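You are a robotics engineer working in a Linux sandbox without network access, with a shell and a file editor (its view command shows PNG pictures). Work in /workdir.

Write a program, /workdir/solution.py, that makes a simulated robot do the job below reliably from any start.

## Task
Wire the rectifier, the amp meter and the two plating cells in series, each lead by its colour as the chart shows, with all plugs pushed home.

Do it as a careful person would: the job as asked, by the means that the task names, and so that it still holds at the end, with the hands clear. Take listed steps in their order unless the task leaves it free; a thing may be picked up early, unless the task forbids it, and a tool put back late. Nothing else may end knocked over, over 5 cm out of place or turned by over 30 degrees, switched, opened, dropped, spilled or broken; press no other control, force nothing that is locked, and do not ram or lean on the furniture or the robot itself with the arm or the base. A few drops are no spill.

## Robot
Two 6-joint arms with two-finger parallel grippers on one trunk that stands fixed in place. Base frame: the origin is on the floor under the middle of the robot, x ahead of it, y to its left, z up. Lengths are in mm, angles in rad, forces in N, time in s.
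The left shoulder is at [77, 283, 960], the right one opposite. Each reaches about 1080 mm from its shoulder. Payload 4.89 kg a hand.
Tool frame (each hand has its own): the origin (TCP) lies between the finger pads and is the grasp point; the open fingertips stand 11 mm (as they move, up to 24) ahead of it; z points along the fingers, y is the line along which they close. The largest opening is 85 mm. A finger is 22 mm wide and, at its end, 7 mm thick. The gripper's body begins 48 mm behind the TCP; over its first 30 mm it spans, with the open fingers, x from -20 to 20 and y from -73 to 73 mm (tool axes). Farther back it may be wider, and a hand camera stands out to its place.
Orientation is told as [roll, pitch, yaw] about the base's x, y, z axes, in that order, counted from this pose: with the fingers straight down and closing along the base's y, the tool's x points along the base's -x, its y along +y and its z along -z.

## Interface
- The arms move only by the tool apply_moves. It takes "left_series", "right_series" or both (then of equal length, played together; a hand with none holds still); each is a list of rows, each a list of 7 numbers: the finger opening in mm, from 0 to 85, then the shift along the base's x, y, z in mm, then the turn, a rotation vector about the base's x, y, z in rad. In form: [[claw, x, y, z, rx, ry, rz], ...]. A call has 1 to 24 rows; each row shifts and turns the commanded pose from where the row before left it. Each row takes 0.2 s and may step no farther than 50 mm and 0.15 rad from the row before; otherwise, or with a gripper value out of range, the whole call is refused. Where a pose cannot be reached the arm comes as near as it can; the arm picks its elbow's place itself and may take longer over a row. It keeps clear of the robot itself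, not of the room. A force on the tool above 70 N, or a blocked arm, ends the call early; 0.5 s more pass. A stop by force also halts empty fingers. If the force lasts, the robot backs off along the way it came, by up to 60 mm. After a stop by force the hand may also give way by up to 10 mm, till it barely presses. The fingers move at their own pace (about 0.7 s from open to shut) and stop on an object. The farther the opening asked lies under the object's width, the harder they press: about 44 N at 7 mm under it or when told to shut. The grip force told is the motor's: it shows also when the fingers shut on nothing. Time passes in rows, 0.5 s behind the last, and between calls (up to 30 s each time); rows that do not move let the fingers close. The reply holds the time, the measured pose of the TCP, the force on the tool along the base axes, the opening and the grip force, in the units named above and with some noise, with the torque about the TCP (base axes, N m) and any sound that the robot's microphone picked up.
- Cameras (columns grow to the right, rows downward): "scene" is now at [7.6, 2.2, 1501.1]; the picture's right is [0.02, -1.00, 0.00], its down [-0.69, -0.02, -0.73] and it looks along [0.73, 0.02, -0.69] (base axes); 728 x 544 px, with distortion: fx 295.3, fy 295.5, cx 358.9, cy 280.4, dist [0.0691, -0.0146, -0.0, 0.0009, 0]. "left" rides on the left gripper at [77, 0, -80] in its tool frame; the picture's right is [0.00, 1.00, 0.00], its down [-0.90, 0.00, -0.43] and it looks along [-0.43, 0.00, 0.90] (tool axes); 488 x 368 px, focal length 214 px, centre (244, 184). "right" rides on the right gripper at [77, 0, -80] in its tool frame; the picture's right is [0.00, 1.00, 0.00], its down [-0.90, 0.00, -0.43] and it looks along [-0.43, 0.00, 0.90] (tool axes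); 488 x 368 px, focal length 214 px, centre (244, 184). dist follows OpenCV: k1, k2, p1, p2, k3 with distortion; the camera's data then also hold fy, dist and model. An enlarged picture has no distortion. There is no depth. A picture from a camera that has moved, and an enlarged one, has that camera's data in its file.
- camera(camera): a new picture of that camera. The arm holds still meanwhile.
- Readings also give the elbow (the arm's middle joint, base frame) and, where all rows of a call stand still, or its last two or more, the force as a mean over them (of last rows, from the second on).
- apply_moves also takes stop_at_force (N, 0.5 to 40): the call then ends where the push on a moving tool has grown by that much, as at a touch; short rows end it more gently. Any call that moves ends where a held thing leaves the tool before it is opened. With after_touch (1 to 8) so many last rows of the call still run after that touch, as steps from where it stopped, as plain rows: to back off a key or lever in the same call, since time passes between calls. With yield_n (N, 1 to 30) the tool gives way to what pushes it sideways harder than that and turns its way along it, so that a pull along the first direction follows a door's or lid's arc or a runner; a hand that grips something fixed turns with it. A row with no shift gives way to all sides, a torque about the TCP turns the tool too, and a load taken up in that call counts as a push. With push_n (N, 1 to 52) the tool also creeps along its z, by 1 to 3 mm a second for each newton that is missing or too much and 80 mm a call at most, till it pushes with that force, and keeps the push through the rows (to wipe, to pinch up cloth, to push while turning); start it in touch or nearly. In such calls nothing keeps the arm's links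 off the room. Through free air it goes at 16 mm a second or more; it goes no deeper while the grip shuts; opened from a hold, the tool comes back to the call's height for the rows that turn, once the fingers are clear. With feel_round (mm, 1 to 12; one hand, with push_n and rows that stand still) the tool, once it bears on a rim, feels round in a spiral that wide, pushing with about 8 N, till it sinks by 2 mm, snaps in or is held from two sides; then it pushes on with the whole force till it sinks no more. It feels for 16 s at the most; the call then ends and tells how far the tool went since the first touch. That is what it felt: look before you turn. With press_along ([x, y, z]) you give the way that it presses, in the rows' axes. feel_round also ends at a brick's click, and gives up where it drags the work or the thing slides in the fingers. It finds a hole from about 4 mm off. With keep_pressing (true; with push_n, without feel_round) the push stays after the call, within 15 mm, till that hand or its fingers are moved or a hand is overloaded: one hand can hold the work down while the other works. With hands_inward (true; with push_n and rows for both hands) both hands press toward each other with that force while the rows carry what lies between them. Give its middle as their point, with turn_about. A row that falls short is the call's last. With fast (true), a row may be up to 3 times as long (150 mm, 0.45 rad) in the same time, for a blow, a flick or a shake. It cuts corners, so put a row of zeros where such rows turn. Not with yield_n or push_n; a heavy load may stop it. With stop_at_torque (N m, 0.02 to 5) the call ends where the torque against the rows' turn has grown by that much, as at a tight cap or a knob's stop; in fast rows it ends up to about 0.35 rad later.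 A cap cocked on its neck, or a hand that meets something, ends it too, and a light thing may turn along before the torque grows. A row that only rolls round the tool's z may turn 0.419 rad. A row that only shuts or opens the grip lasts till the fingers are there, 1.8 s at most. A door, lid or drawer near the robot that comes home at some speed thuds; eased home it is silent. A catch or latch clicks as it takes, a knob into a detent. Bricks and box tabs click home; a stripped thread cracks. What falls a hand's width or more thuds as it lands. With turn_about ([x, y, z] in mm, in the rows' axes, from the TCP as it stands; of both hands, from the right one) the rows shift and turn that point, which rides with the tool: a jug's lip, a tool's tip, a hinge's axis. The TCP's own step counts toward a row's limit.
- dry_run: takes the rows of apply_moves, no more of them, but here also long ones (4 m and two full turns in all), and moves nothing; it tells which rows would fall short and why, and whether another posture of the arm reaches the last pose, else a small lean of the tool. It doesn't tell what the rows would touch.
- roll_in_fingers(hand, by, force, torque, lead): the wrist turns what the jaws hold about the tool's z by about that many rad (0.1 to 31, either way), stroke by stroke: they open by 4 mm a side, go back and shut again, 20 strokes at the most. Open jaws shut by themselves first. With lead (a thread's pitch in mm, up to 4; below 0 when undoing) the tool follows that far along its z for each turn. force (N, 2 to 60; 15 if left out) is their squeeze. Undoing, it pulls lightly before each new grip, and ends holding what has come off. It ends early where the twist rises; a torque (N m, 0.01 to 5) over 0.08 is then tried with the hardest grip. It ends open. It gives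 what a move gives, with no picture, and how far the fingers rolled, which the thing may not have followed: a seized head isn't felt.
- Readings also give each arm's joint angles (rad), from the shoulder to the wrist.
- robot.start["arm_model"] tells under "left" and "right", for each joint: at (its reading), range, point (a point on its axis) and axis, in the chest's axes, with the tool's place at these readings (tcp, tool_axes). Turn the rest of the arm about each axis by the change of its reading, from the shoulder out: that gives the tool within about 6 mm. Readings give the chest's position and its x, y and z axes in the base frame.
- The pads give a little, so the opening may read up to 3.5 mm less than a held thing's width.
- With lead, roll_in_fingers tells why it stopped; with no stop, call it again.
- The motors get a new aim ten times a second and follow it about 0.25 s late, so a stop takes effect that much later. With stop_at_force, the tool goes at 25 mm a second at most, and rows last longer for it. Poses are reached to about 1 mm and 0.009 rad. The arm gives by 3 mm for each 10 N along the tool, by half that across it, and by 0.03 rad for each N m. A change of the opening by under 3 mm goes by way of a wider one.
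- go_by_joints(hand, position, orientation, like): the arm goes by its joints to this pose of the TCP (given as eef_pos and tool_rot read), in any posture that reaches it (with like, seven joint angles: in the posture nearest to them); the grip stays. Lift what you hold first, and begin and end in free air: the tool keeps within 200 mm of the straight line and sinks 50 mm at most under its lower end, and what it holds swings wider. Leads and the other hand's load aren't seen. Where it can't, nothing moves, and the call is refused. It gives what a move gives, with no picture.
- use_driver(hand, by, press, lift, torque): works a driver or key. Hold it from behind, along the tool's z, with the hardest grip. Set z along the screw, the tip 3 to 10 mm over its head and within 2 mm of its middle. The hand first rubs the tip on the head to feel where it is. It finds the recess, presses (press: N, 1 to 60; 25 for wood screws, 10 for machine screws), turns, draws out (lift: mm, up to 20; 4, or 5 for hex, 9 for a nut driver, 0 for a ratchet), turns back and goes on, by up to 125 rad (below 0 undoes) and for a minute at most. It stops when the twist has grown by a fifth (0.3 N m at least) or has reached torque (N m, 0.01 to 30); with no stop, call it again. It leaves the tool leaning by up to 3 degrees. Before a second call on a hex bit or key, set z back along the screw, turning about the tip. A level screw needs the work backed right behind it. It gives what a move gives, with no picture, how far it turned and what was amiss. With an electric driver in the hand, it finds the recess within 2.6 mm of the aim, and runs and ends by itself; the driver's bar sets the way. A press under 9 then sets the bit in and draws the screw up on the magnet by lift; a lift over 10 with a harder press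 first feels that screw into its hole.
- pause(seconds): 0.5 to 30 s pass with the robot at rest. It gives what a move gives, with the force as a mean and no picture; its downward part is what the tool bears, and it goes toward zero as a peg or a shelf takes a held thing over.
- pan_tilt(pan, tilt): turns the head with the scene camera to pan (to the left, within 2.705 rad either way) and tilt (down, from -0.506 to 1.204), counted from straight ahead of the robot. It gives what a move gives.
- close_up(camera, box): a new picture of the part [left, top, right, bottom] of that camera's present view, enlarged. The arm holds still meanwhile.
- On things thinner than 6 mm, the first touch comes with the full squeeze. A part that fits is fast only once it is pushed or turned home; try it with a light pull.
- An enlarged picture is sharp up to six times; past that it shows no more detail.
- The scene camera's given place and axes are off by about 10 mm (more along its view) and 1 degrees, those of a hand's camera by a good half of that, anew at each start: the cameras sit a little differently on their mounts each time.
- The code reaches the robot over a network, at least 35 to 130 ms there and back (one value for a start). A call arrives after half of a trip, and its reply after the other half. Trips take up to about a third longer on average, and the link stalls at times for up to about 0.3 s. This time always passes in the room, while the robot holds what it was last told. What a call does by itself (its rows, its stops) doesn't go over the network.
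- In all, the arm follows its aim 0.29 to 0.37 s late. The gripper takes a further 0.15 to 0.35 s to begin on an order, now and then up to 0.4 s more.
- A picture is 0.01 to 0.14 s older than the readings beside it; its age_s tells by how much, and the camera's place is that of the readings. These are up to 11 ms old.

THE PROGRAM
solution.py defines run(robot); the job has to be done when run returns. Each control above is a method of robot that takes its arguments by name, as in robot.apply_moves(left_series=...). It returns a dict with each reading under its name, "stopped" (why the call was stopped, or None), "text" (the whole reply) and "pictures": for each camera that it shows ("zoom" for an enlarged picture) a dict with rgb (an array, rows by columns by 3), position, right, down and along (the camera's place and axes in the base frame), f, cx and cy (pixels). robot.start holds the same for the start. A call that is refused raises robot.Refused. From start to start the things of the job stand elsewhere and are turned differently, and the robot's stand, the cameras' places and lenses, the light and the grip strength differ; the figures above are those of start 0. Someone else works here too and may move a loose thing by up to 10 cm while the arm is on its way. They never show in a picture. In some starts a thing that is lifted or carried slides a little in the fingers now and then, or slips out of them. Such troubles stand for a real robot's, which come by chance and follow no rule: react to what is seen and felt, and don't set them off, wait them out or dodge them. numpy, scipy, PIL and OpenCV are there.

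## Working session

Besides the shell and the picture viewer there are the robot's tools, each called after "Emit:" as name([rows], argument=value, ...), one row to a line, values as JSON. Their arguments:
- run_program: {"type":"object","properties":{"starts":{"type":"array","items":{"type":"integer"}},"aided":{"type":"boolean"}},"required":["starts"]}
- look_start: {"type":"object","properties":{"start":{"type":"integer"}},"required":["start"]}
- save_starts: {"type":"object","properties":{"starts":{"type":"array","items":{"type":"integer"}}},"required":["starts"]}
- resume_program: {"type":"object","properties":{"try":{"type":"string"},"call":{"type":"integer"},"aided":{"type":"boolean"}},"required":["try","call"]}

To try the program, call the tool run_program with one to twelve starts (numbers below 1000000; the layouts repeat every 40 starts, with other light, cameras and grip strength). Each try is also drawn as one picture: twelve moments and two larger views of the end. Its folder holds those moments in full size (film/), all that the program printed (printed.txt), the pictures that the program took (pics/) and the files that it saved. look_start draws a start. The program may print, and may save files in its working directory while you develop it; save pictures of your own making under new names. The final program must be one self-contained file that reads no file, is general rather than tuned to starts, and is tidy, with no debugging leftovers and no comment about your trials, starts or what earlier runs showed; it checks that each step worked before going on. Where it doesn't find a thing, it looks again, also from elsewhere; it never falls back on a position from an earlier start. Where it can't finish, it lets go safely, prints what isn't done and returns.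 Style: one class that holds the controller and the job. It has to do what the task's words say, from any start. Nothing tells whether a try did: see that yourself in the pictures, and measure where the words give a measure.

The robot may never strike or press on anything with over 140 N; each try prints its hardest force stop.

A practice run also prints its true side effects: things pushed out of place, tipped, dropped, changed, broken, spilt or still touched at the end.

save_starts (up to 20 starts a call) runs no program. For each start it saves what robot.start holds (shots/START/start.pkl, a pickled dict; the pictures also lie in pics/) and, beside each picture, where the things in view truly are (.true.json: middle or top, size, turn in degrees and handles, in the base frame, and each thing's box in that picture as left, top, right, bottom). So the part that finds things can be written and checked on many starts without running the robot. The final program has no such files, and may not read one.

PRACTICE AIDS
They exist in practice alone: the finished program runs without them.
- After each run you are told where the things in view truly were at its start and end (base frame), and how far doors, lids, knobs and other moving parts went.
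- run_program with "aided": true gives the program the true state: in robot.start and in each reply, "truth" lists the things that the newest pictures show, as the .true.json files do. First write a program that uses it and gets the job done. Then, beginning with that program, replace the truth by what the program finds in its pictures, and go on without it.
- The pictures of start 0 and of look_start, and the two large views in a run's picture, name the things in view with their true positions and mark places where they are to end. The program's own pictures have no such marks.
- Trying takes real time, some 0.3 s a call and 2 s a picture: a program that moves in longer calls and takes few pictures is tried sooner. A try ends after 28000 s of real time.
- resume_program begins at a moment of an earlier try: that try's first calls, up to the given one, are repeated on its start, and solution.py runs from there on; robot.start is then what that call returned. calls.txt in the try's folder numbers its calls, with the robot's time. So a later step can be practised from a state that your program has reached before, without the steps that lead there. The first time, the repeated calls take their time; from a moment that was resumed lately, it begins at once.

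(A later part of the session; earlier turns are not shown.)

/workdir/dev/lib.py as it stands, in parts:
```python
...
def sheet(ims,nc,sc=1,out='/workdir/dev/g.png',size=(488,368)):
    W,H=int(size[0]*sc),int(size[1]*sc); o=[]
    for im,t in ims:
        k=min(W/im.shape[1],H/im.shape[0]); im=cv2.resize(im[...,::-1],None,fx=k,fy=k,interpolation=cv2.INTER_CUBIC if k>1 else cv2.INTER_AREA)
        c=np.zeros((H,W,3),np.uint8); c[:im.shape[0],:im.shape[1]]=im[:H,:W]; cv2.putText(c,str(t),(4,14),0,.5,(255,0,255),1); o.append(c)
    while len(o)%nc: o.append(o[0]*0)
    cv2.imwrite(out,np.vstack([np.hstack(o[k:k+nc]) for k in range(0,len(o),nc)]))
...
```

View /workdir/dev/g.png

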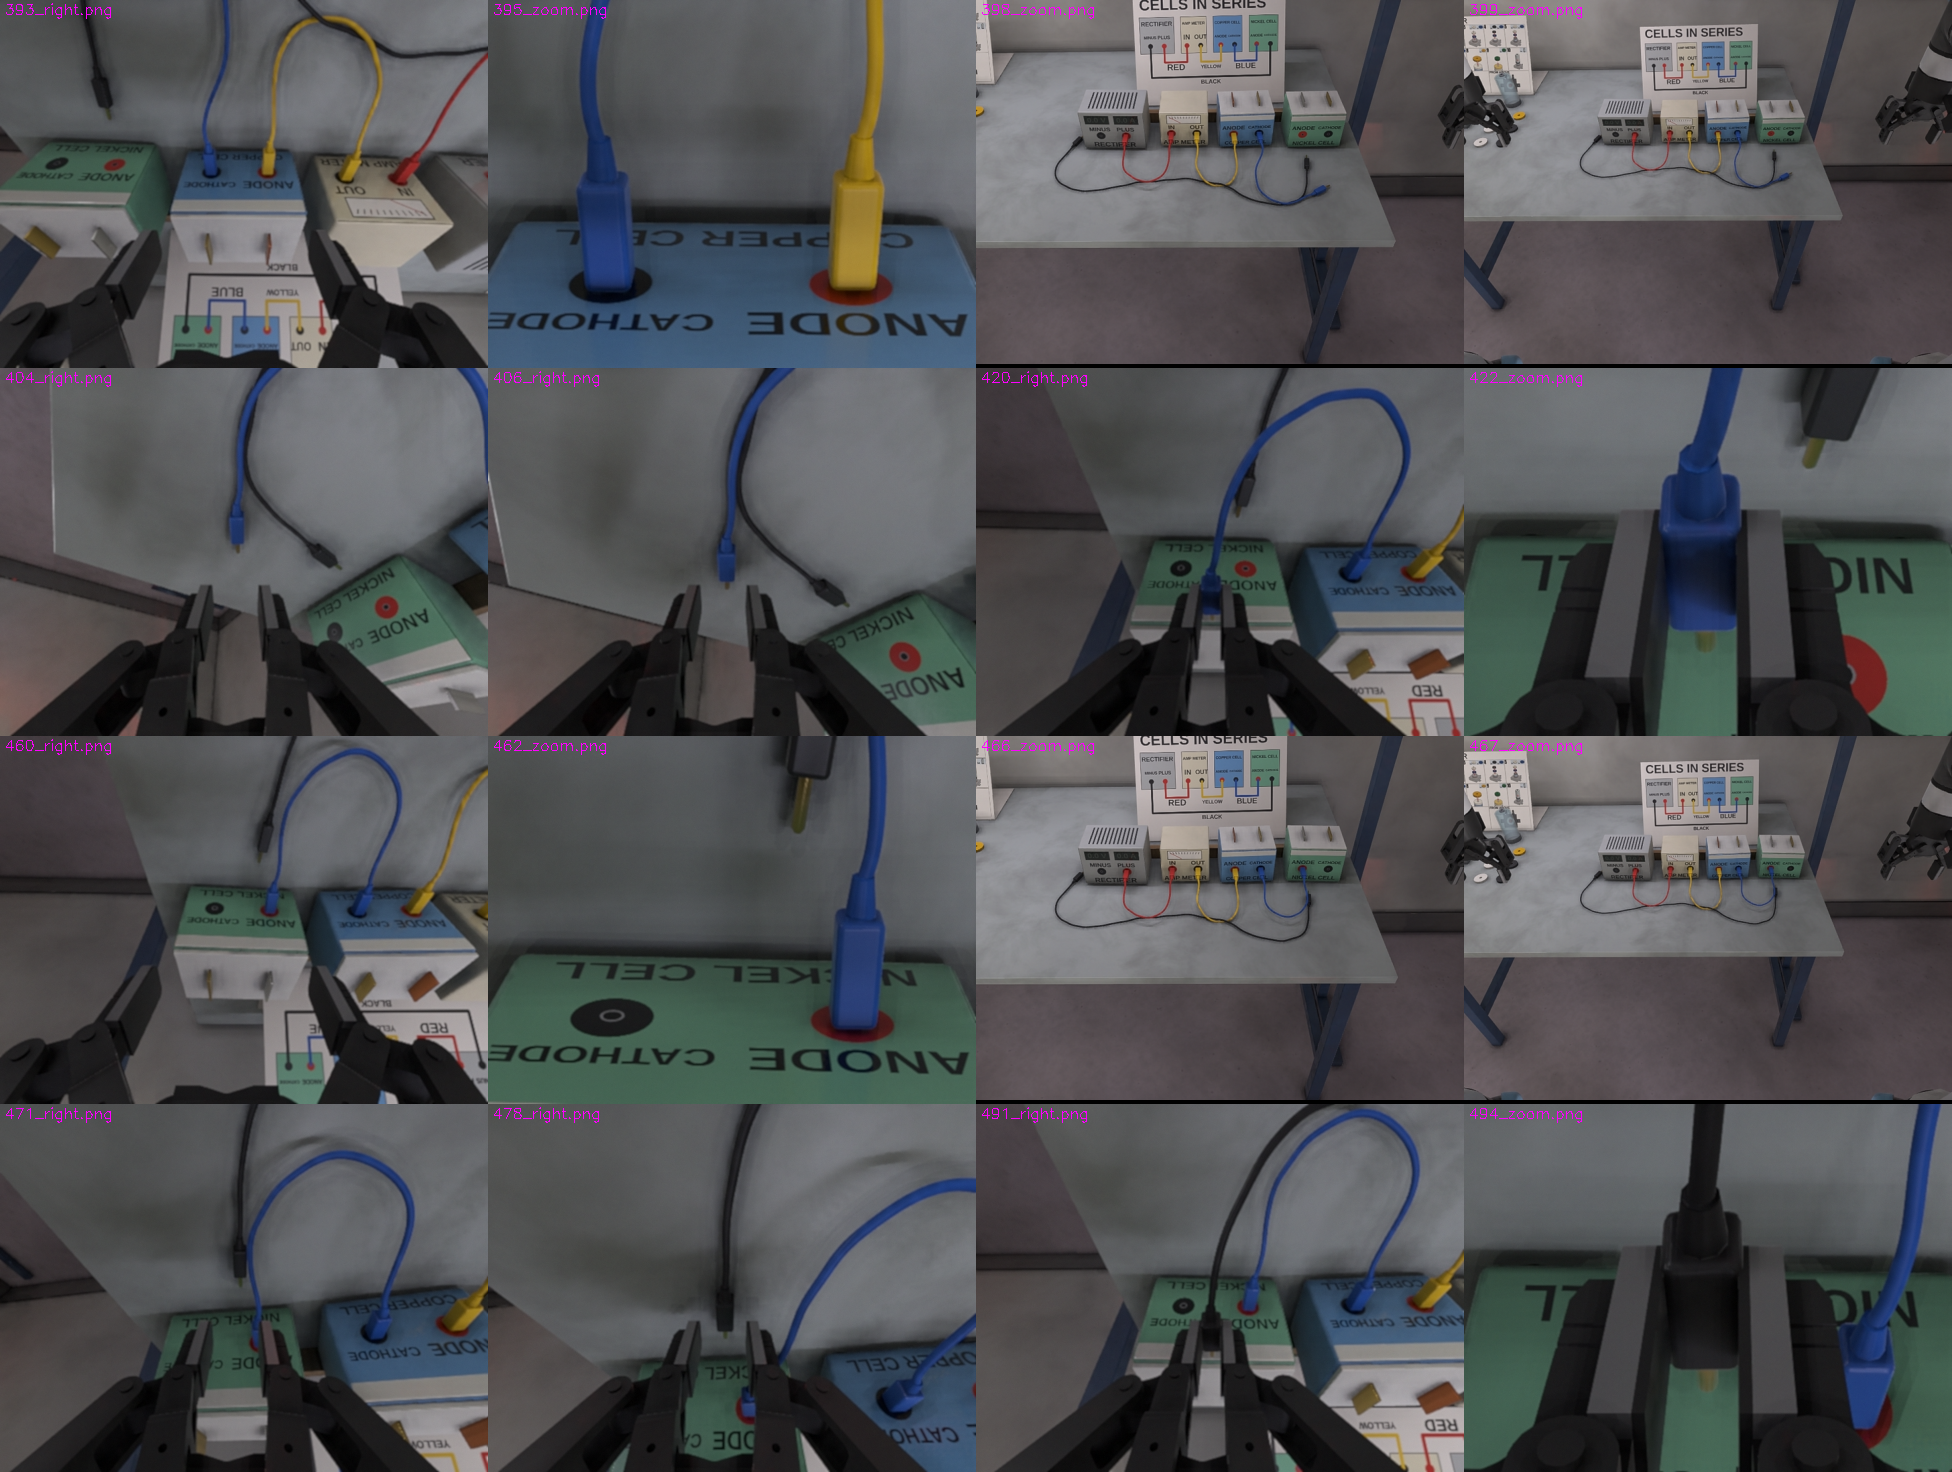

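```bash
cd /workdir/dev; python - <<'E'
import cv2
from lib import sheet
fs='305_zoom 310_left 313_left 334_left 339_zoom 539_zoom 544_left 551_left 555_zoom 558_left 564_left 579_left 593_left 1160_right 1164_left 1169_left 1172_left 1194_left 1199_zoom 1202_left'.split()
sheet([(cv2.imread(f'../runs/048_start3018/pics/{f}.png')[...,::-1],f) for f in fs],4,1)
E
sed -n 285,325p ../runs/048_start3018/calls.txt | tr '\n' ';'
```

```text
285 485.8 s apply_moves;286 487.1 s apply_moves;287 488.2 s apply_moves;288 490.5 s apply_moves;289 497.8 s apply_moves;290 498.9 s apply_moves;291 500.6 s apply_moves;292 500.6 s camera;293 502.5 s apply_moves;294 502.6 s close_up;295 505.7 s apply_moves;296 506.8 s apply_moves;297 506.9 s close_up;298 511.0 s close_up;299 519.1 s apply_moves;300 523.1 s apply_moves;301 523.1 s camera;302 526.3 s apply_moves;303 526.3 s camera;304 528.1 s apply_moves;305 529.5 s apply_moves;306 530.6 s apply_moves;307 531.8 s apply_moves;308 533.7 s apply_moves;309 535.1 s apply_moves;310 536.4 s apply_moves;311 538.3 s apply_moves;312 541.8 s apply_moves;313 542.8 s apply_moves;314 547.5 s apply_moves;315 547.6 s camera;316 551.0 s apply_moves;317 552.1 s apply_moves;318 552.1 s close_up;319 555.3 s apply_moves;320 556.5 s apply_moves;321 557.5 s pause;322 558.8 s apply_moves;323 560.1 s apply_moves;324 561.4 s apply_moves;325 562.6 s apply_moves;
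```

View /workdir/dev/g.png

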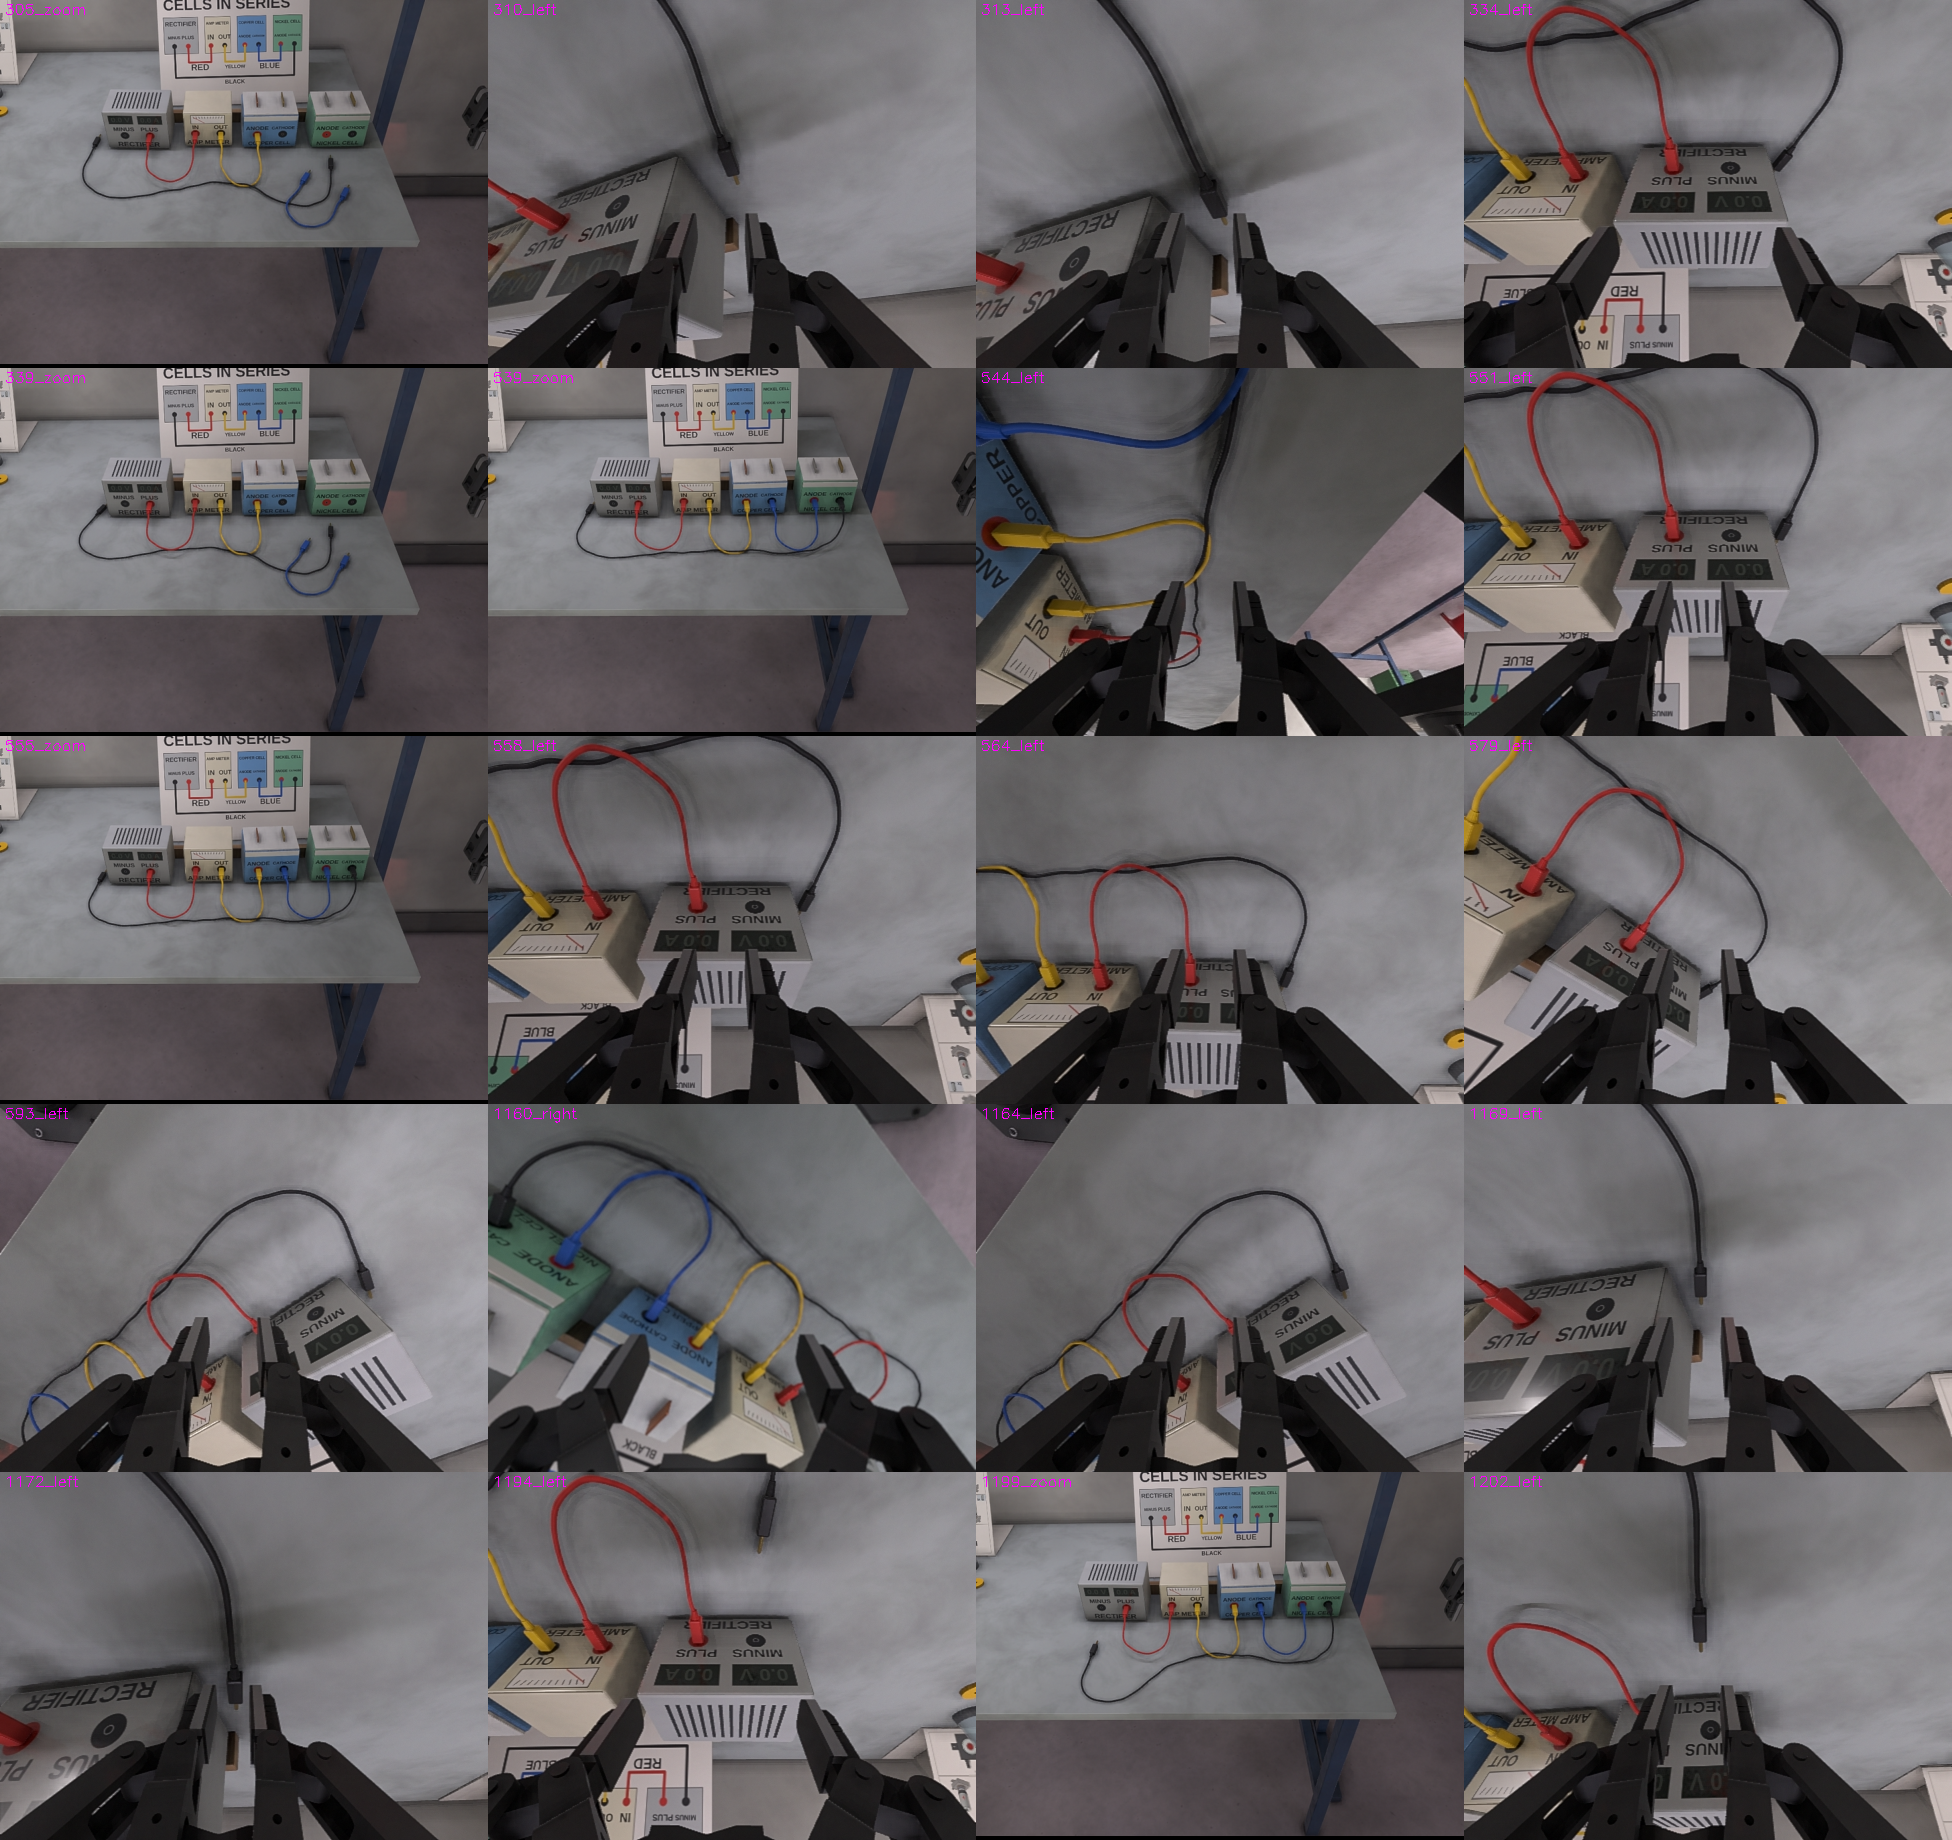

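Emit:
run_program(starts=[3024,3025,3026,3027,3028,3029,3030,3031,3032,3033,3034,3035])

```text
start 3024: the program ran to its end; ended at 838 s after 495 calls; force stops 0; side effects: none; picture: runs/049_start3024/film.png
truly, at the start (base frame, mm): red lead middle [628.0, 109.0, 743.0]; red plug middle [717.0, 157.0, 746.0], turned -90.0 degrees; red plug middle [717.0, 62.0, 746.0], turned -90.0 degrees; yellow lead middle [579.0, -56.0, 743.0]; yellow plug middle [642.0, 24.0, 746.0], turned -67.0 degrees; yellow plug middle [680.0, -64.0, 746.0], turned -67.0 degrees; blue lead middle [568.0, -238.0, 743.0]; blue plug middle [646.0, -175.0, 746.0], turned -79.0 degrees; blue plug middle [664.0, -268.0, 746.0], turned -79.0 degrees; black lead middle [497.0, -59.0, 707.0]; black plug middle [585.0, 250.0, 748.0], turned -79.0 degrees; black plug middle [694.0, -335.0, 746.0], turned -94.0 degrees; nickel cell middle [828.0, -282.0, 801.0], turned -94.0 degrees; rectifier middle [821.0, 204.0, 799.0], turned -88.0 degrees; copper cell middle [828.0, -107.0, 801.0], turned -93.0 degrees
truly, at the end (base frame, mm): red lead middle [679.0, 119.0, 773.0]; red plug middle [760.0, 171.0, 785.0], turned -88.0 degrees; red plug middle [773.0, 77.0, 785.0], turned -90.0 degrees; yellow lead middle [683.0, -26.0, 772.0]; yellow plug middle [773.0, 13.0, 785.0], turned -90.0 degrees; yellow plug middle [771.0, -70.0, 785.0], turned -94.0 degrees; blue lead middle [682.0, -187.0, 774.0]; blue plug middle [766.0, -133.0, 785.0], turned -95.0 degrees; blue plug middle [772.0, -248.0, 785.0], turned -93.0 degrees; black lead middle [590.0, -47.0, 753.0]; black plug middle [759.0, 235.0, 785.0], turned -89.0 degrees; black plug middle [769.0, -312.0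, 785.0], turned -93.0 degrees; nickel cell middle [832.0, -283.0, 801.0], turned -93.0 degrees; rectifier middle [822.0, 204.0, 799.0], turned -88.0 degrees; carbon pad middle [790.0, 645.0, 744.0], turned -90.0 degrees
All plugs are home.

start 3025: the program ran to its end; ended at 881 s after 492 calls; force stops 0; side effects: none; picture: runs/049_start3025/film.png
truly, at the start (base frame, mm): red lead middle [716.0, 127.0, 743.0]; red plug middle [798.0, 187.0, 746.0], turned -82.0 degrees; red plug middle [811.0, 93.0, 746.0], turned -82.0 degrees; yellow lead middle [658.0, -39.0, 743.0]; yellow plug middle [731.0, 32.0, 746.0], turned -74.0 degrees; yellow plug middle [757.0, -61.0, 746.0], turned -74.0 degrees; blue lead middle [656.0, -196.0, 744.0]; blue plug middle [723.0, -128.0, 746.0], turned -75.0 degrees; blue plug middle [761.0, -213.0, 746.0], turned -74.0 degrees; black lead middle [613.0, 21.0, 735.0]; black plug middle [698.0, 340.0, 746.0], turned -79.0 degrees; black plug middle [816.0, -247.0, 746.0], turned -79.0 degrees; rectifier middle [924.0, 212.0, 799.0], turned -87.0 degrees
truly, at the end (base frame, mm): red lead middle [779.0, 118.0, 774.0]; red plug middle [864.0, 176.0, 785.0], turned -87.0 degrees; red plug middle [868.0, 69.0, 785.0], turned -86.0 degrees; yellow lead middle [782.0, -37.0, 773.0]; yellow plug middle [872.0, 5.0, 785.0], turned -87.0 degrees; yellow plug middle [870.0, -83.0, 785.0], turned -95.0 degrees; blue lead middle [778.0, -192.0, 765.0]; blue plug middle [864.0, -146.0, 785.0], turned -96.0 degrees; blue plug middle [864.0, -247.0, 785.0], turned -96.0 degrees; black lead middle [700.0, 13.0, 752.0]; black plug middle [861.0, 241.0, 785.0], turned -88.0 degrees; black plug middle [857.0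, -311.0, 785.0], turned -96.0 degrees
All plugs are home.

start 3026: the program ran to its end; ended at 810 s after 467 calls; force stops 0; side effects: none; picture: runs/049_start3026/film.png
truly, at the start (base frame, mm): red lead middle [707.0, 25.0, 743.0]; red plug middle [798.0, 63.0, 746.0], turned -92.0 degrees; red plug middle [795.0, -32.0, 746.0], turned -92.0 degrees; yellow lead middle [629.0, -87.0, 743.0]; yellow plug middle [714.0, -31.0, 746.0], turned -85.0 degrees; yellow plug middle [723.0, -126.0, 746.0], turned -85.0 degrees; blue lead middle [646.0, -361.0, 743.0]; blue plug middle [699.0, -281.0, 746.0], turned -56.0 degrees; blue plug middle [751.0, -360.0, 746.0], turned -56.0 degrees; black lead middle [596.0, -100.0, 703.0]; black plug middle [790.0, 177.0, 746.0], turned -81.0 degrees; black plug middle [684.0, -411.0, 748.0], turned -101.0 degrees; nickel cell middle [917.0, -361.0, 801.0], turned -90.0 degrees; copper cell middle [926.0, -206.0, 801.0], turned -86.0 degrees; rectifier middle [935.0, 115.0, 799.0], turned -90.0 degrees
truly, at the end (base frame, mm): red lead middle [775.0, 45.0, 773.0]; red plug middle [873.0, 83.0, 785.0], turned -90.0 degrees; red plug middle [851.0, -20.0, 785.0], turned -92.0 degrees; yellow lead middle [769.0, -136.0, 773.0]; yellow plug middle [848.0, -84.0, 785.0], turned -93.0 degrees; yellow plug middle [866.0, -177.0, 785.0], turned -86.0 degrees; blue lead middle [781.0, -281.0, 774.0]; blue plug middle [870.0, -241.0, 785.0], turned -86.0 degrees; blue plug middle [867.0, -332.0, 785.0], turned -86.0 degrees; black lead middle [701.0, -115.0, 753.0]; black plug middle [873.0, 147.0, 785.0], turned -90.0 degrees; black plug middle [871.0, -396.0, 785.0], turned -86.0 degrees
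All plugs are home.

start 3027: the program ran to its end; ended at 813 s after 470 calls; force stops 0; side effects: none; picture: runs/049_start3027/film.png
truly, at the start (base frame, mm): red lead middle [700.0, 238.0, 743.0]; red plug middle [801.0, 245.0, 746.0], turned -114.0 degrees; red plug middle [763.0, 158.0, 746.0], turned -114.0 degrees; yellow lead middle [666.0, 76.0, 743.0]; yellow plug middle [765.0, 98.0, 746.0], turned -105.0 degrees; yellow plug middle [740.0, 6.0, 746.0], turned -105.0 degrees; blue lead middle [672.0, -87.0, 743.0]; blue plug middle [761.0, -39.0, 746.0], turned -89.0 degrees; blue plug middle [762.0, -134.0, 746.0], turned -89.0 degrees; black lead middle [619.0, 89.0, 742.0]; black plug middle [739.0, 401.0, 746.0], turned -85.0 degrees; black plug middle [790.0, -197.0, 746.0], turned -85.0 degrees
truly, at the end (base frame, mm): red lead middle [770.0, 230.0, 774.0]; red plug middle [863.0, 280.0, 785.0], turned -95.0 degrees; red plug middle [852.0, 168.0, 785.0], turned -93.0 degrees; yellow lead middle [771.0, 50.0, 773.0]; yellow plug middle [849.0, 104.0, 785.0], turned -93.0 degrees; yellow plug middle [868.0, 5.0, 785.0], turned -86.0 degrees; blue lead middle [783.0, -105.0, 773.0]; blue plug middle [870.0, -59.0, 785.0], turned -87.0 degrees; blue plug middle [873.0, -148.0, 785.0], turned -90.0 degrees; black lead middle [704.0, 76.0, 752.0]; black plug middle [868.0, 344.0, 785.0], turned -95.0 degrees; black plug middle [873.0, -212.0, 785.0], turned -90.0 degrees
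All plugs are home.

start 3028: the program ran to its end; ended at 808 s after 469 calls; force stops 0; side effects: none; picture: runs/049_start3028/film.png
truly, at the start (base frame, mm): red lead middle [556.0, 44.0, 743.0]; red plug middle [653.0, 72.0, 746.0], turned -102.0 degrees; red plug middle [634.0, -21.0, 746.0], turned -102.0 degrees; yellow lead middle [538.0, -161.0, 743.0]; yellow plug middle [631.0, -121.0, 746.0], turned -95.0 degrees; yellow plug middle [623.0, -216.0, 746.0], turned -95.0 degrees; blue lead middle [564.0, -361.0, 743.0]; blue plug middle [620.0, -277.0, 746.0], turned -61.0 degrees; blue plug middle [666.0, -360.0, 746.0], turned -61.0 degrees; black lead middle [495.0, -147.0, 742.0]; black plug middle [612.0, 165.0, 746.0], turned -85.0 degrees; black plug middle [669.0, -432.0, 746.0], turned -85.0 degrees; copper cell middle [785.0, -213.0, 801.0], turned -90.0 degrees; rectifier middle [767.0, 126.0, 799.0], turned -84.0 degrees; nickel cell middle [782.0, -371.0, 801.0], turned -93.0 degrees; amp meter middle [767.0, -61.0, 794.0], turned -99.0 degrees
truly, at the end (base frame, mm): red lead middle [623.0, 31.0, 774.0]; red plug middle [709.0, 87.0, 785.0], turned -84.0 degrees; red plug middle [713.0, -23.0, 785.0], turned -97.0 degrees; yellow lead middle [626.0, -134.0, 773.0]; yellow plug middle [705.0, -86.0, 785.0], turned -97.0 degrees; yellow plug middle [723.0, -181.0, 785.0], turned -90.0 degrees; blue lead middle [635.0, -290.0, 774.0]; blue plug middle [723.0, -245.0, 785.0], turned -90.0 degrees; blue plug middle [723.0, -338.0, 785.0], turned -91.0 degrees; black lead middle [542.0, -135.0, 752.0]; black plug middle [702.0, 151.0, 785.0], turned -84.0 degrees; black plug middle [721.0, -402.0, 785.0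], turned -92.0 degrees; nickel cell middle [784.0, -371.0, 801.0], turned -91.0 degrees; carbon pad middle [740.0, 545.0, 744.0], turned -90.0 degrees; felt pad middle [740.0, 620.0, 744.0], turned -90.0 degrees; copper cell middle [785.0, -213.0, 801.0], turned -90.0 degrees
All plugs are home.

start 3029: the program ran to its end; ended at 811 s after 483 calls; force stops 0; side effects: none; picture: runs/049_start3029/film.png
truly, at the start (base frame, mm): red lead middle [512.0, 379.0, 743.0]; red plug middle [609.0, 405.0, 746.0], turned -103.0 degrees; red plug middle [590.0, 312.0, 746.0], turned -105.0 degrees; yellow lead middle [520.0, 66.0, 743.0]; yellow plug middle [594.0, 136.0, 746.0], turned -75.0 degrees; yellow plug middle [619.0, 43.0, 746.0], turned -75.0 degrees; blue lead middle [571.0, -37.0, 743.0]; blue plug middle [665.0, 1.0, 746.0], turned -95.0 degrees; blue plug middle [656.0, -93.0, 746.0], turned -95.0 degrees; black lead middle [463.0, 53.0, 743.0]; black plug middle [606.0, 354.0, 746.0], turned -94.0 degrees; black plug middle [606.0, -251.0, 746.0], turned -91.0 degrees; nickel cell middle [759.0, -167.0, 801.0], turned -86.0 degrees; copper cell middle [785.0, -13.0, 801.0], turned -90.0 degrees; rectifier middle [765.0, 312.0, 799.0], turned -83.0 degrees
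truly, at the end (base frame, mm): red lead middle [628.0, 218.0, 768.0]; red plug middle [707.0, 273.0, 785.0], turned -83.0 degrees; red plug middle [722.0, 181.0, 785.0], turned -89.0 degrees; yellow lead middle [635.0, 67.0, 773.0]; yellow plug middle [723.0, 117.0, 785.0], turned -89.0 degrees; yellow plug middle [723.0, 19.0, 785.0], turned -90.0 degrees; blue lead middle [623.0, -89.0, 772.0]; blue plug middle [723.0, -45.0, 785.0], turned -90.0 degrees; blue plug middle [698.0, -141.0, 785.0], turned -85.0 degrees; black lead middle [528.0, 55.0, 752.0]; black plug middle [700.0, 337.0, 785.0], turned -83.0 degrees; black plug middle [703.0, -205.0, 785.0], turned -85.0 degrees; rectifier middle [765.0, 312.0, 799.0], turned -83.0 degrees; nickel cell middle [763.0, -168.0, 801.0], turned -85.0 degrees
All plugs are home.

start 3030: the program ran to its end; ended at 859 s after 487 calls; force stops 0; side effects: none; picture: runs/049_start3030/film.png
truly, at the start (base frame, mm): red lead middle [576.0, 135.0, 743.0]; red plug middle [664.0, 187.0, 746.0], turned -88.0 degrees; red plug middle [668.0, 92.0, 746.0], turned -88.0 degrees; yellow lead middle [531.0, -105.0, 743.0]; yellow plug middle [581.0, -17.0, 746.0], turned -58.0 degrees; yellow plug middle [632.0, -98.0, 746.0], turned -58.0 degrees; blue lead middle [580.0, -290.0, 743.0]; blue plug middle [663.0, -242.0, 746.0], turned -83.0 degrees; blue plug middle [675.0, -336.0, 746.0], turned -83.0 degrees; black lead middle [486.0, -17.0, 684.0]; black plug middle [657.0, 251.0, 746.0], turned -86.0 degrees; black plug middle [564.0, -332.0, 748.0], turned -116.0 degrees; rectifier middle [811.0, 157.0, 799.0], turned -93.0 degrees; amp meter middle [821.0, -16.0, 794.0], turned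 -89.0 degrees
truly, at the end (base frame, mm): red lead middle [669.0, 66.0, 774.0]; red plug middle [747.0, 129.0, 785.0], turned -93.0 degrees; red plug middle [763.0, 10.0, 785.0], turned -86.0 degrees; yellow lead middle [677.0, -103.0, 773.0]; yellow plug middle [767.0, -54.0, 785.0], turned -86.0 degrees; yellow plug middle [765.0, -147.0, 785.0], turned -90.0 degrees; blue lead middle [681.0, -246.0, 774.0]; blue plug middle [765.0, -211.0, 785.0], turned -90.0 degrees; blue plug middle [773.0, -298.0, 785.0], turned -90.0 degrees; black lead middle [595.0, -75.0, 753.0]; black plug middle [751.0, 193.0, 785.0], turned -94.0 degrees; black plug middle [773.0, -362.0, 785.0], turned -90.0 degrees; nickel cell middle [835.0, -330.0, 801.0], turned -90.0 degrees; carbon pad middle [790.0, 595.0, 744.0], turned -90.0 degrees
All plugs are home.

start 3031: the program ran to its end; ended at 836 s after 499 calls; force stops 0; side effects: none; picture: runs/049_start3031/film.png
truly, at the start (base frame, mm): red lead middle [682.0, 209.0, 743.0]; red plug middle [779.0, 239.0, 746.0], turned -101.0 degrees; red plug middle [761.0, 146.0, 746.0], turned -101.0 degrees; yellow lead middle [709.0, 29.0, 743.0]; yellow plug middle [811.0, 25.0, 746.0], turned -121.0 degrees; yellow plug middle [762.0, -58.0, 746.0], turned -121.0 degrees; blue lead middle [684.0, -226.0, 743.0]; blue plug middle [724.0, -134.0, 746.0], turned -51.0 degrees; blue plug middle [784.0, -207.0, 746.0], turned -51.0 degrees; black lead middle [628.0, 21.0, 741.0]; black plug middle [829.0, 288.0, 746.0], turned -101.0 degrees; black plug middle [713.0, -301.0, 746.0], turned -101.0 degrees
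truly, at the end (base frame, mm): red lead middle [785.0, 180.0, 774.0]; red plug middle [873.0, 233.0, 785.0], turned -90.0 degrees; red plug middle [873.0, 127.0, 785.0], turned -90.0 degrees; yellow lead middle [785.0, 12.0, 773.0]; yellow plug middle [873.0, 63.0, 785.0], turned -90.0 degrees; yellow plug middle [873.0, -38.0, 785.0], turned -90.0 degrees; blue lead middle [786.0, -153.0, 769.0]; blue plug middle [873.0, -102.0, 785.0], turned -91.0 degrees; blue plug middle [873.0, -198.0, 785.0], turned -90.0 degrees; black lead middle [703.0, 20.0, 752.0]; black plug middle [873.0, 297.0, 785.0], turned -90.0 degrees; black plug middle [873.0, -262.0, 785.0], turned -91.0 degrees
All plugs are home.

start 3032: the program ran to its end; ended at 816 s after 477 calls; force stops 0; side effects: none; picture: runs/049_start3032/film.png
truly, at the start (base frame, mm): red lead middle [703.0, 43.0, 743.0]; red plug middle [748.0, 135.0, 746.0], turned -55.0 degrees; red plug middle [802.0, 57.0, 746.0], turned -53.0 degrees; yellow lead middle [695.0, -37.0, 744.0]; yellow plug middle [796.0, -26.0, 746.0], turned -111.0 degrees; yellow plug middle [760.0, -114.0, 746.0], turned -112.0 degrees; blue lead middle [662.0, -253.0, 744.0]; blue plug middle [762.0, -239.0, 746.0], turned -109.0 degrees; blue plug middle [729.0, -328.0, 746.0], turned -109.0 degrees; black lead middle [656.0, -47.0, 743.0]; black plug middle [799.0, 257.0, 746.0], turned -88.0 degrees; black plug middle [812.0, -343.0, 746.0], turned -89.0 degrees; nickel cell middle [935.0, -330.0, 801.0], turned -90.0 degrees
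truly, at the end (base frame, mm): red lead middle [774.0, 63.0, 774.0]; red plug middle [856.0, 128.0, 785.0], turned -82.0 degrees; red plug middle [866.0, 17.0, 785.0], turned -85.0 degrees; yellow lead middle [783.0, -92.0, 773.0]; yellow plug middle [871.0, -47.0, 785.0], turned -85.0 degrees; yellow plug middle [872.0, -130.0, 785.0], turned -89.0 degrees; blue lead middle [787.0, -245.0, 767.0]; blue plug middle [873.0, -193.0, 785.0], turned -90.0 degrees; blue plug middle [873.0, -298.0, 785.0], turned -90.0 degrees; black lead middle [729.0, -53.0, 754.0]; black plug middle [847.0, 192.0, 785.0], turned -82.0 degrees; black plug middle [873.0, -362.0, 785.0], turned -90.0 degrees
All plugs are home.

start 3033: the program ran to its end; ended at 1073 s after 609 calls; force stops 0; side effects: none; picture: runs/049_start3033/film.png
truly, at the start (base frame, mm): red lead middle [608.0, 148.0, 743.0]; red plug middle [672.0, 226.0, 746.0], turned -68.0 degrees; red plug middle [708.0, 138.0, 746.0], turned -68.0 degrees; yellow lead middle [541.0, 27.0, 744.0]; yellow plug middle [644.0, 20.0, 746.0], turned -123.0 degrees; yellow plug middle [591.0, -60.0, 746.0], turned -123.0 degrees; blue lead middle [554.0, -247.0, 744.0]; blue plug middle [610.0, -163.0, 746.0], turned -60.0 degrees; blue plug middle [655.0, -246.0, 746.0], turned -61.0 degrees; black lead middle [529.0, -26.0, 743.0]; black plug middle [642.0, 289.0, 746.0], turned -83.0 degrees; black plug middle [711.0, -306.0, 746.0], turned -83.0 degrees; rectifier middle [816.0, 218.0, 799.0], turned -94.0 degrees
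truly, at the end (base frame, mm): red lead middle [676.0, 130.0, 772.0]; red plug middle [752.0, 191.0, 785.0], turned -94.0 degrees; red plug middle [773.0, 77.0, 785.0], turned -90.0 degrees; yellow lead middle [686.0, -34.0, 768.0]; yellow plug middle [773.0, 13.0, 785.0], turned -90.0 degrees; yellow plug middle [773.0, -81.0, 785.0], turned -90.0 degrees; blue lead middle [686.0, -194.0, 770.0]; blue plug middle [773.0, -145.0, 785.0], turned -90.0 degrees; blue plug middle [773.0, -245.0, 785.0], turned -90.0 degrees; black lead middle [647.0, -27.0, 757.0]; black plug middle [757.0, 254.0, 785.0], turned -94.0 degrees; black plug middle [773.0, -309.0, 785.0], turned -90.0 degrees; nickel cell middle [835.0, -277.0, 801.0], turned -90.0 degrees; rectifier middle [816.0, 218.0, 799.0], turned -94.0 degrees; carbon pad middle [790.0, 645.0, 744.0], turned -90.0 degrees
blue lead at the copper cell: another lead lies between the fingers
blue lead at the copper cell: another lead lies between the fingers
blue lead at the copper cell: the fingers did not close on the plug alone
All plugs are home.

start 3034: the program ran to its end; ended at 859 s after 476 calls; force stops 0; side effects: none; picture: runs/049_start3034/film.png
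truly, at the start (base frame, mm): red lead middle [607.0, 70.0, 743.0]; red plug middle [694.0, 122.0, 746.0], turned -87.0 degrees; red plug middle [698.0, 27.0, 746.0], turned -87.0 degrees; yellow lead middle [616.0, -182.0, 743.0]; yellow plug middle [677.0, -100.0, 746.0], turned -65.0 degrees; yellow plug middle [717.0, -188.0, 746.0], turned -65.0 degrees; blue lead middle [565.0, -285.0, 743.0]; blue plug middle [661.0, -254.0, 746.0], turned -100.0 degrees; blue plug middle [644.0, -348.0, 746.0], turned -100.0 degrees; black lead middle [537.0, -110.0, 682.0]; black plug middle [676.0, 176.0, 748.0], turned -75.0 degrees; black plug middle [656.0, -404.0, 748.0], turned -108.0 degrees; rectifier middle [873.0, 117.0, 799.0], turned -92.0 degrees; nickel cell middle [854.0, -380.0, 801.0], turned -91.0 degrees; copper cell middle [856.0, -223.0, 801.0], turned -93.0 degrees; amp meter middle [863.0, -55.0, 794.0], turned -92.0 degrees
truly, at the end (base frame, mm): red lead middle [719.0, 35.0, 774.0]; red plug middle [810.0, 87.0, 785.0], turned -92.0 degrees; red plug middle [804.0, -22.0, 785.0], turned -91.0 degrees; yellow lead middle [712.0, -132.0, 773.0]; yellow plug middle [803.0, -86.0, 785.0], turned -91.0 degrees; yellow plug middle [798.0, -186.0, 785.0], turned -94.0 degrees; blue lead middle [707.0, -297.0, 773.0]; blue plug middle [794.0, -250.0, 785.0], turned -94.0 degrees; blue plug middle [795.0, -349.0, 785.0], turned -90.0 degrees; black lead middle [638.0, -113.0, 753.0]; black plug middle [812.0, 151.0, 785.0], turned -92.0 degrees; black plug middle [795.0, -413.0, 785.0], turned -90.0 degrees; nickel cell middle [857.0, -381.0, 801.0], turned -90.0 degrees; carbon pad middle [840.0, 545.0, 744.0], turned -90.0 degrees
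All plugs are home.

start 3035: the program ran to its end; ended at 824 s after 477 calls; force stops 0; side effects: none; picture: runs/049_start3035/film.png
truly, at the start (base frame, mm): red lead middle [683.0, 141.0, 743.0]; red plug middle [779.0, 174.0, 746.0], turned -99.0 degrees; red plug middle [764.0, 80.0, 746.0], turned -99.0 degrees; yellow lead middle [654.0, -97.0, 743.0]; yellow plug middle [722.0, -22.0, 746.0], turned -71.0 degrees; yellow plug middle [754.0, -112.0, 746.0], turned -71.0 degrees; blue lead middle [637.0, -224.0, 743.0]; blue plug middle [712.0, -157.0, 746.0], turned -76.0 degrees; blue plug middle [736.0, -249.0, 746.0], turned -76.0 degrees; black lead middle [600.0, -92.0, 703.0]; black plug middle [741.0, 208.0, 746.0], turned -75.0 degrees; black plug middle [741.0, -387.0, 747.0], turned -103.0 degrees; nickel cell middle [905.0, -334.0, 801.0], turned -91.0 degrees; copper cell middle [922.0, -169.0, 801.0], turned -91.0 degrees
truly, at the end (base frame, mm): red lead middle [771.0, 75.0, 772.0]; red plug middle [842.0, 137.0, 785.0], turned -93.0 degrees; red plug middle [873.0, 27.0, 785.0], turned -90.0 degrees; yellow lead middle [782.0, -83.0, 773.0]; yellow plug middle [873.0, -37.0, 785.0], turned -90.0 degrees; yellow plug middle [868.0, -133.0, 785.0], turned -92.0 degrees; blue lead middle [779.0, -251.0, 773.0]; blue plug middle [865.0, -197.0, 785.0], turned -93.0 degrees; blue plug middle [867.0, -304.0, 785.0], turned -86.0 degrees; black lead middle [693.0, -77.0, 752.0]; black plug middle [845.0, 201.0, 785.0], turned -93.0 degrees; black plug middle [870.0, -368.0, 785.0], turned -88.0 degrees
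All plugs are home.
```

```bash
cd /workdir; for d in runs/*; do s=${d##*start}; if [ $((s%40)) -eq 18 ]; then echo "== $d"; cat $d/printed.txt | head -5; fi; done; cat runs/048_start3018/pics/593_left.json; cat runs/048_start3018/pics/555_zoom.json; cat dev/mkres.py; cat dev/mk.sh; cat dev/e_find.py; ls runs/*/log.pkl | wc -l
```

```text
== runs/015_start58
black lead at the nickel cell: the black plug is not where it was seen
black lead at the nickel cell: the black plug is not where it was seen
All plugs are home.
== runs/018_start18
All plugs are home.
== runs/023_start98
All plugs are home.
== runs/024_start138
black lead at the rectifier: the fingers did not close on the plug alone
black lead at the nickel cell: the plug is not where it was seen
black lead at the nickel cell: the plug has moved
All plugs are home.
== runs/025_start138
gap 2.6 42.7
2.6 43.0
2.6 42.9 [0.2, -0.6, -0.2] [[905.0, 338.0, 759.0], [817.0, -256.0, 746.0]]
2.6 43.1 [-0.1, -0.7, -0.5] [[904.0, 339.0, 774.0], [817.0, -256.0, 746.0]]
2.6 43.0 [-0.2, 0.2, -0.2] [[904.0, 340.0, 789.0], [817.0, -256.0, 746.0]]
== runs/027_start138
All plugs are home.
== runs/027_start218
black lead at the nickel cell: the plug has moved
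All plugs are home.
== runs/048_start3018
black lead at the rectifier: the plug or its lead was held back
black lead at the rectifier: the plug is not where it was seen
black lead at the rectifier: the plug is not where it was seen
black lead at the rectifier: the plug is not where it was seen
black lead at the rectifier: the plug is not where it was seen
{"position": [720.3, 270.6, 997.0], "right": [0.6457, 0.7636, 0.0007], "down": [0.688, -0.5823, 0.4331], "along": [0.3312, -0.2792, -0.9013], "f": 214.3, "cx": 244.0, "cy": 184.0, "age_s": 0.106}{"position": [9.5, -0.1, 1504.4], "right": [0.0002, -1.0, 0.0], "down": [-0.6598, -0.0001, -0.7514], "along": [0.7514, 0.0002, -0.6598], "f": 679.4, "cx": 325.9, "cy": 223.0, "age_s": 0.105}# python mkres.py RUN PIC : solution.py that goes on from the state at that logged picture
import sys,pickle
import numpy as np
run,k=sys.argv[1],int(sys.argv[2]); log=pickle.load(open(run+'/log.pkl','rb')); e=log[k]
mounts={x['cam']:x['mount'].tolist() for x in log[:k+1]}
faces={n:dict(middle=f['middle'].tolist(),yaw=float(f['yaw'])) for n,f in e['faces'].items()}
tail=f'''
def run(robot):
    robot.start['pictures']={{c:robot.camera(camera=c)['pictures'][c] for c in ('scene','left','right')}}
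    w=Dev(robot)
    w.mounts={{k:np.array(v) for k,v in {mounts}.items()}}; w.bench={ {k:float(v) for k,v in e['bench'].items()} }
    w.faces={{k:dict(middle=np.array(f['middle']),yaw=f['yaw']) for k,f in {faces}.items()}}
    w.hands=dict(zip(BOXES,('left','left','right','right'))); w.gaps={ {k:float(v) for k,v in e['gaps'].items()} }; w.pressed=set(w.gaps)
    w.find_boxes=w.calibrate_head=lambda: None; w.calibrate_hand=lambda h: None
    try: w.run()
    finally: save()
'''
open('/workdir/solution.py','w').write(open('core.py').read()+open('log_tail.py').read()+tail); print('call',e['n'],e['tag'])
cd /workdir && cat dev/core.py dev/log_tail.py > solution.py && python -c "import solution"
from lib import *
import importlib,time,os
from multiprocessing import Pool
M=importlib.import_module(sys.argv[1])
cv2.setNumThreads(1)
def one(run):
    log=load(run); out=[]; last=None; t0=time.process_time(); n=0
    for i,e in enumerate(log):
        if e['tag']=='hover': e['tag']='pick'
        if e['tag'] not in('survey','pick','search') or 'truth' not in e['st']: continue
        T=[t for t in e['st']['truth'] if t['name'].endswith(' plug') and t['name'].split()[0] in CHART]
        key=(e['tag'],e['pic']['f'],str([t['centre'] for t in T]))
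        if key==last or ('013_start7' in run and 66<i<100) or (i>60 and 'start12' in run and i%6): continue
        last=key
        v=M.make_view(e['pic'],e['mount']); b=e['bench'][e['cam']]
        cov=[M.block_outline(v,(lambda m,a,h:(m,a,h+(2,12,0)))(*M.box_block(k,f,b))) for k,f in e['faces'].items()]
        for s,g in e['gaps'].items():
            f=e['faces'][s[0]]; cov+=[M.block_outline(v,bl) for bl in M.plug_blocks(dict(centre=socket_place(f,s[1])-15.3*ahead(f['yaw']),axes=plug_axes(f['yaw'])))]
        if e['cam']!='scene': cov+=[M.block_outline(v,bl) for bl in M.finger_blocks(*tool(e),e['st'][e['cam']+'_finger_gap'])]
        m=np.array([f['middle'][:2] for f in e['faces'].values()])
        for col in CHART:
            if all(s in e['gaps'] for s in CHART[col]) or (e['tag']=='pick' and col!=e['colour']): continue
            ts=[t for t in T if t['name']==col+' plug' and t['centre'][2]<760]
            if e['tag']=='pick':
                p=tool(e)[0]; lo,hi=p-70,p+70
                if not ts: continue
            elif e['tag']=='search': p=tool(e)[0]; lo,hi=p-170,p+170
            else: lo,hi=m.min(0)-(330,220),m.max(0)+(60,220)
            P=M.find_plugs(v,col,lo,hi,b,cov,8); n+=1; used=set()
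            for t in ts:
                c=np.array(t['centre']); 
                near=[k for k,q in enumerate(P) if np.linalg.norm(q['centre']+2.5*q['axes'][:,0]-c)<(9 if e['cam']=='scene' else 4)]
                used|=set(near[:1])
                if e['tag']=='pick' and np.linalg.norm((c-p)[:2])>40 or e['tag']=='search' and np.abs((c-p)[:2]).max()>160: continue
                if near:
                    q=P[near[0]]; dy=np.degrees(wrap(plug_angles(q['axes'])[0]-np.radians(t['yaw']+90)))
                    out.append(('true',e['tag'],col,q['score'],run[-11:],i,round(dy)))
                else: out.append(('true',e['tag'],col,0,run[-11:],i,0))
            g=[q for k,q in enumerate(P) if k not in used]
            out.append(('ghost',e['tag'],col,g[0]['score'] if g else 0,run[-11:],i,g[0]['centre'][:2].round().tolist() if g else 0))
    return out,(time.process_time()-t0)/max(n,1)
runs=sorted(sum((glob.glob(a) for a in sys.argv[2:]),[]))
R=Pool(os.cpu_count()).map(one,runs,1); out=sum((r[0] for r in R),[]); print('s per search',np.mean([r[1] for r in R]))
for tag in('survey','pick','search'):
    for kind in('true','ghost'):
        o=sorted([x for x in out if x[0]==kind and x[1]==tag],key=lambda x:x[3],reverse=kind=='ghost')
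        if o: print(tag,kind,len(o),'pct',np.percentile([x[3] for x in o],[2,10,50,90,98]),[(x[2][:3],round(x[3],2),x[4].replace('start',''),x[5],x[6]) for x in o[:12]])
print('turned',[(x[2][:3],round(x[3],2),x[4].replace('start',''),x[5],x[6]) for x in out if x[0]=='true' and abs(x[6])>12][:20])
119
```

```bash
cd /workdir && paste <(grep -E 'camera|close_up' runs/048_start3018/calls.txt) <(ls runs/048_start3018/pics/*.png | xargs -n1 basename | sort -n | tail -n +4) | sed -n 38,50p; sed -n 238,272p runs/048_start3018/calls.txt | tr '\n' ';'; cat dev/probe2.py | head -30
```

```text
230 392.9 s camera	268_left.png
232 396.4 s close_up	270_zoom.png
261 443.2 s camera	301_left.png
263 445.1 s close_up	303_zoom.png
265 448.3 s close_up	305_zoom.png
270 462.3 s camera	310_left.png
272 465.4 s camera	313_left.png
292 500.6 s camera	334_left.png
294 502.6 s close_up	336_zoom.png
297 506.9 s close_up	339_zoom.png
298 511.0 s close_up	340_zoom.png
301 523.1 s camera	344_right.png
303 526.3 s camera	346_right.png
238 405.7 s apply_moves;239 407.2 s apply_moves;240 408.4 s apply_moves;241 409.7 s apply_moves;242 410.9 s apply_moves;243 412.2 s apply_moves;244 413.4 s apply_moves;245 414.7 s apply_moves;246 416.0 s apply_moves;247 417.2 s apply_moves;248 418.5 s apply_moves;249 419.7 s apply_moves;250 421.0 s apply_moves;251 422.2 s apply_moves;252 423.5 s apply_moves;253 424.7 s apply_moves;254 426.0 s apply_moves;255 427.3 s apply_moves;256 428.5 s apply_moves;257 432.3 s apply_moves;258 434.2 s apply_moves;259 441.4 s apply_moves;260 443.1 s apply_moves;261 443.2 s camera;262 445.0 s apply_moves;263 445.1 s close_up;264 448.3 s apply_moves;265 448.3 s close_up;266 456.2 s apply_moves;267 457.2 s apply_moves;268 461.2 s apply_moves;269 462.2 s apply_moves;270 462.3 s camera;271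 465.4 s apply_moves;272 465.4 s camera;
def run(robot):
    H = "right" if robot.start["right_eef_pos"][2] < 900 else "left"
    robot.start['pictures']={'scene':None}
    w=Wiring(robot); w.opening[H]=28.0
    g=w.grip
    def grip(h,o):
        g(h,o); print('  grip',o,w.gap(h),w.pose(h)[0],w.state[h+'_gripper_force'],w.state[h+'_contact_force'],w.state['stopped'])
    w.grip=grip
    print('crowded',w.pinch(H))
    place,axes=w.pose(H); w.carry(H,place+14*UP); w.squeeze(H,10); robot.close_up(camera=H, box=[170, 150, 320, 280])
    w.carry(H,place+60*UP); print(w.gap(H)); r=robot.camera(camera=H)
```

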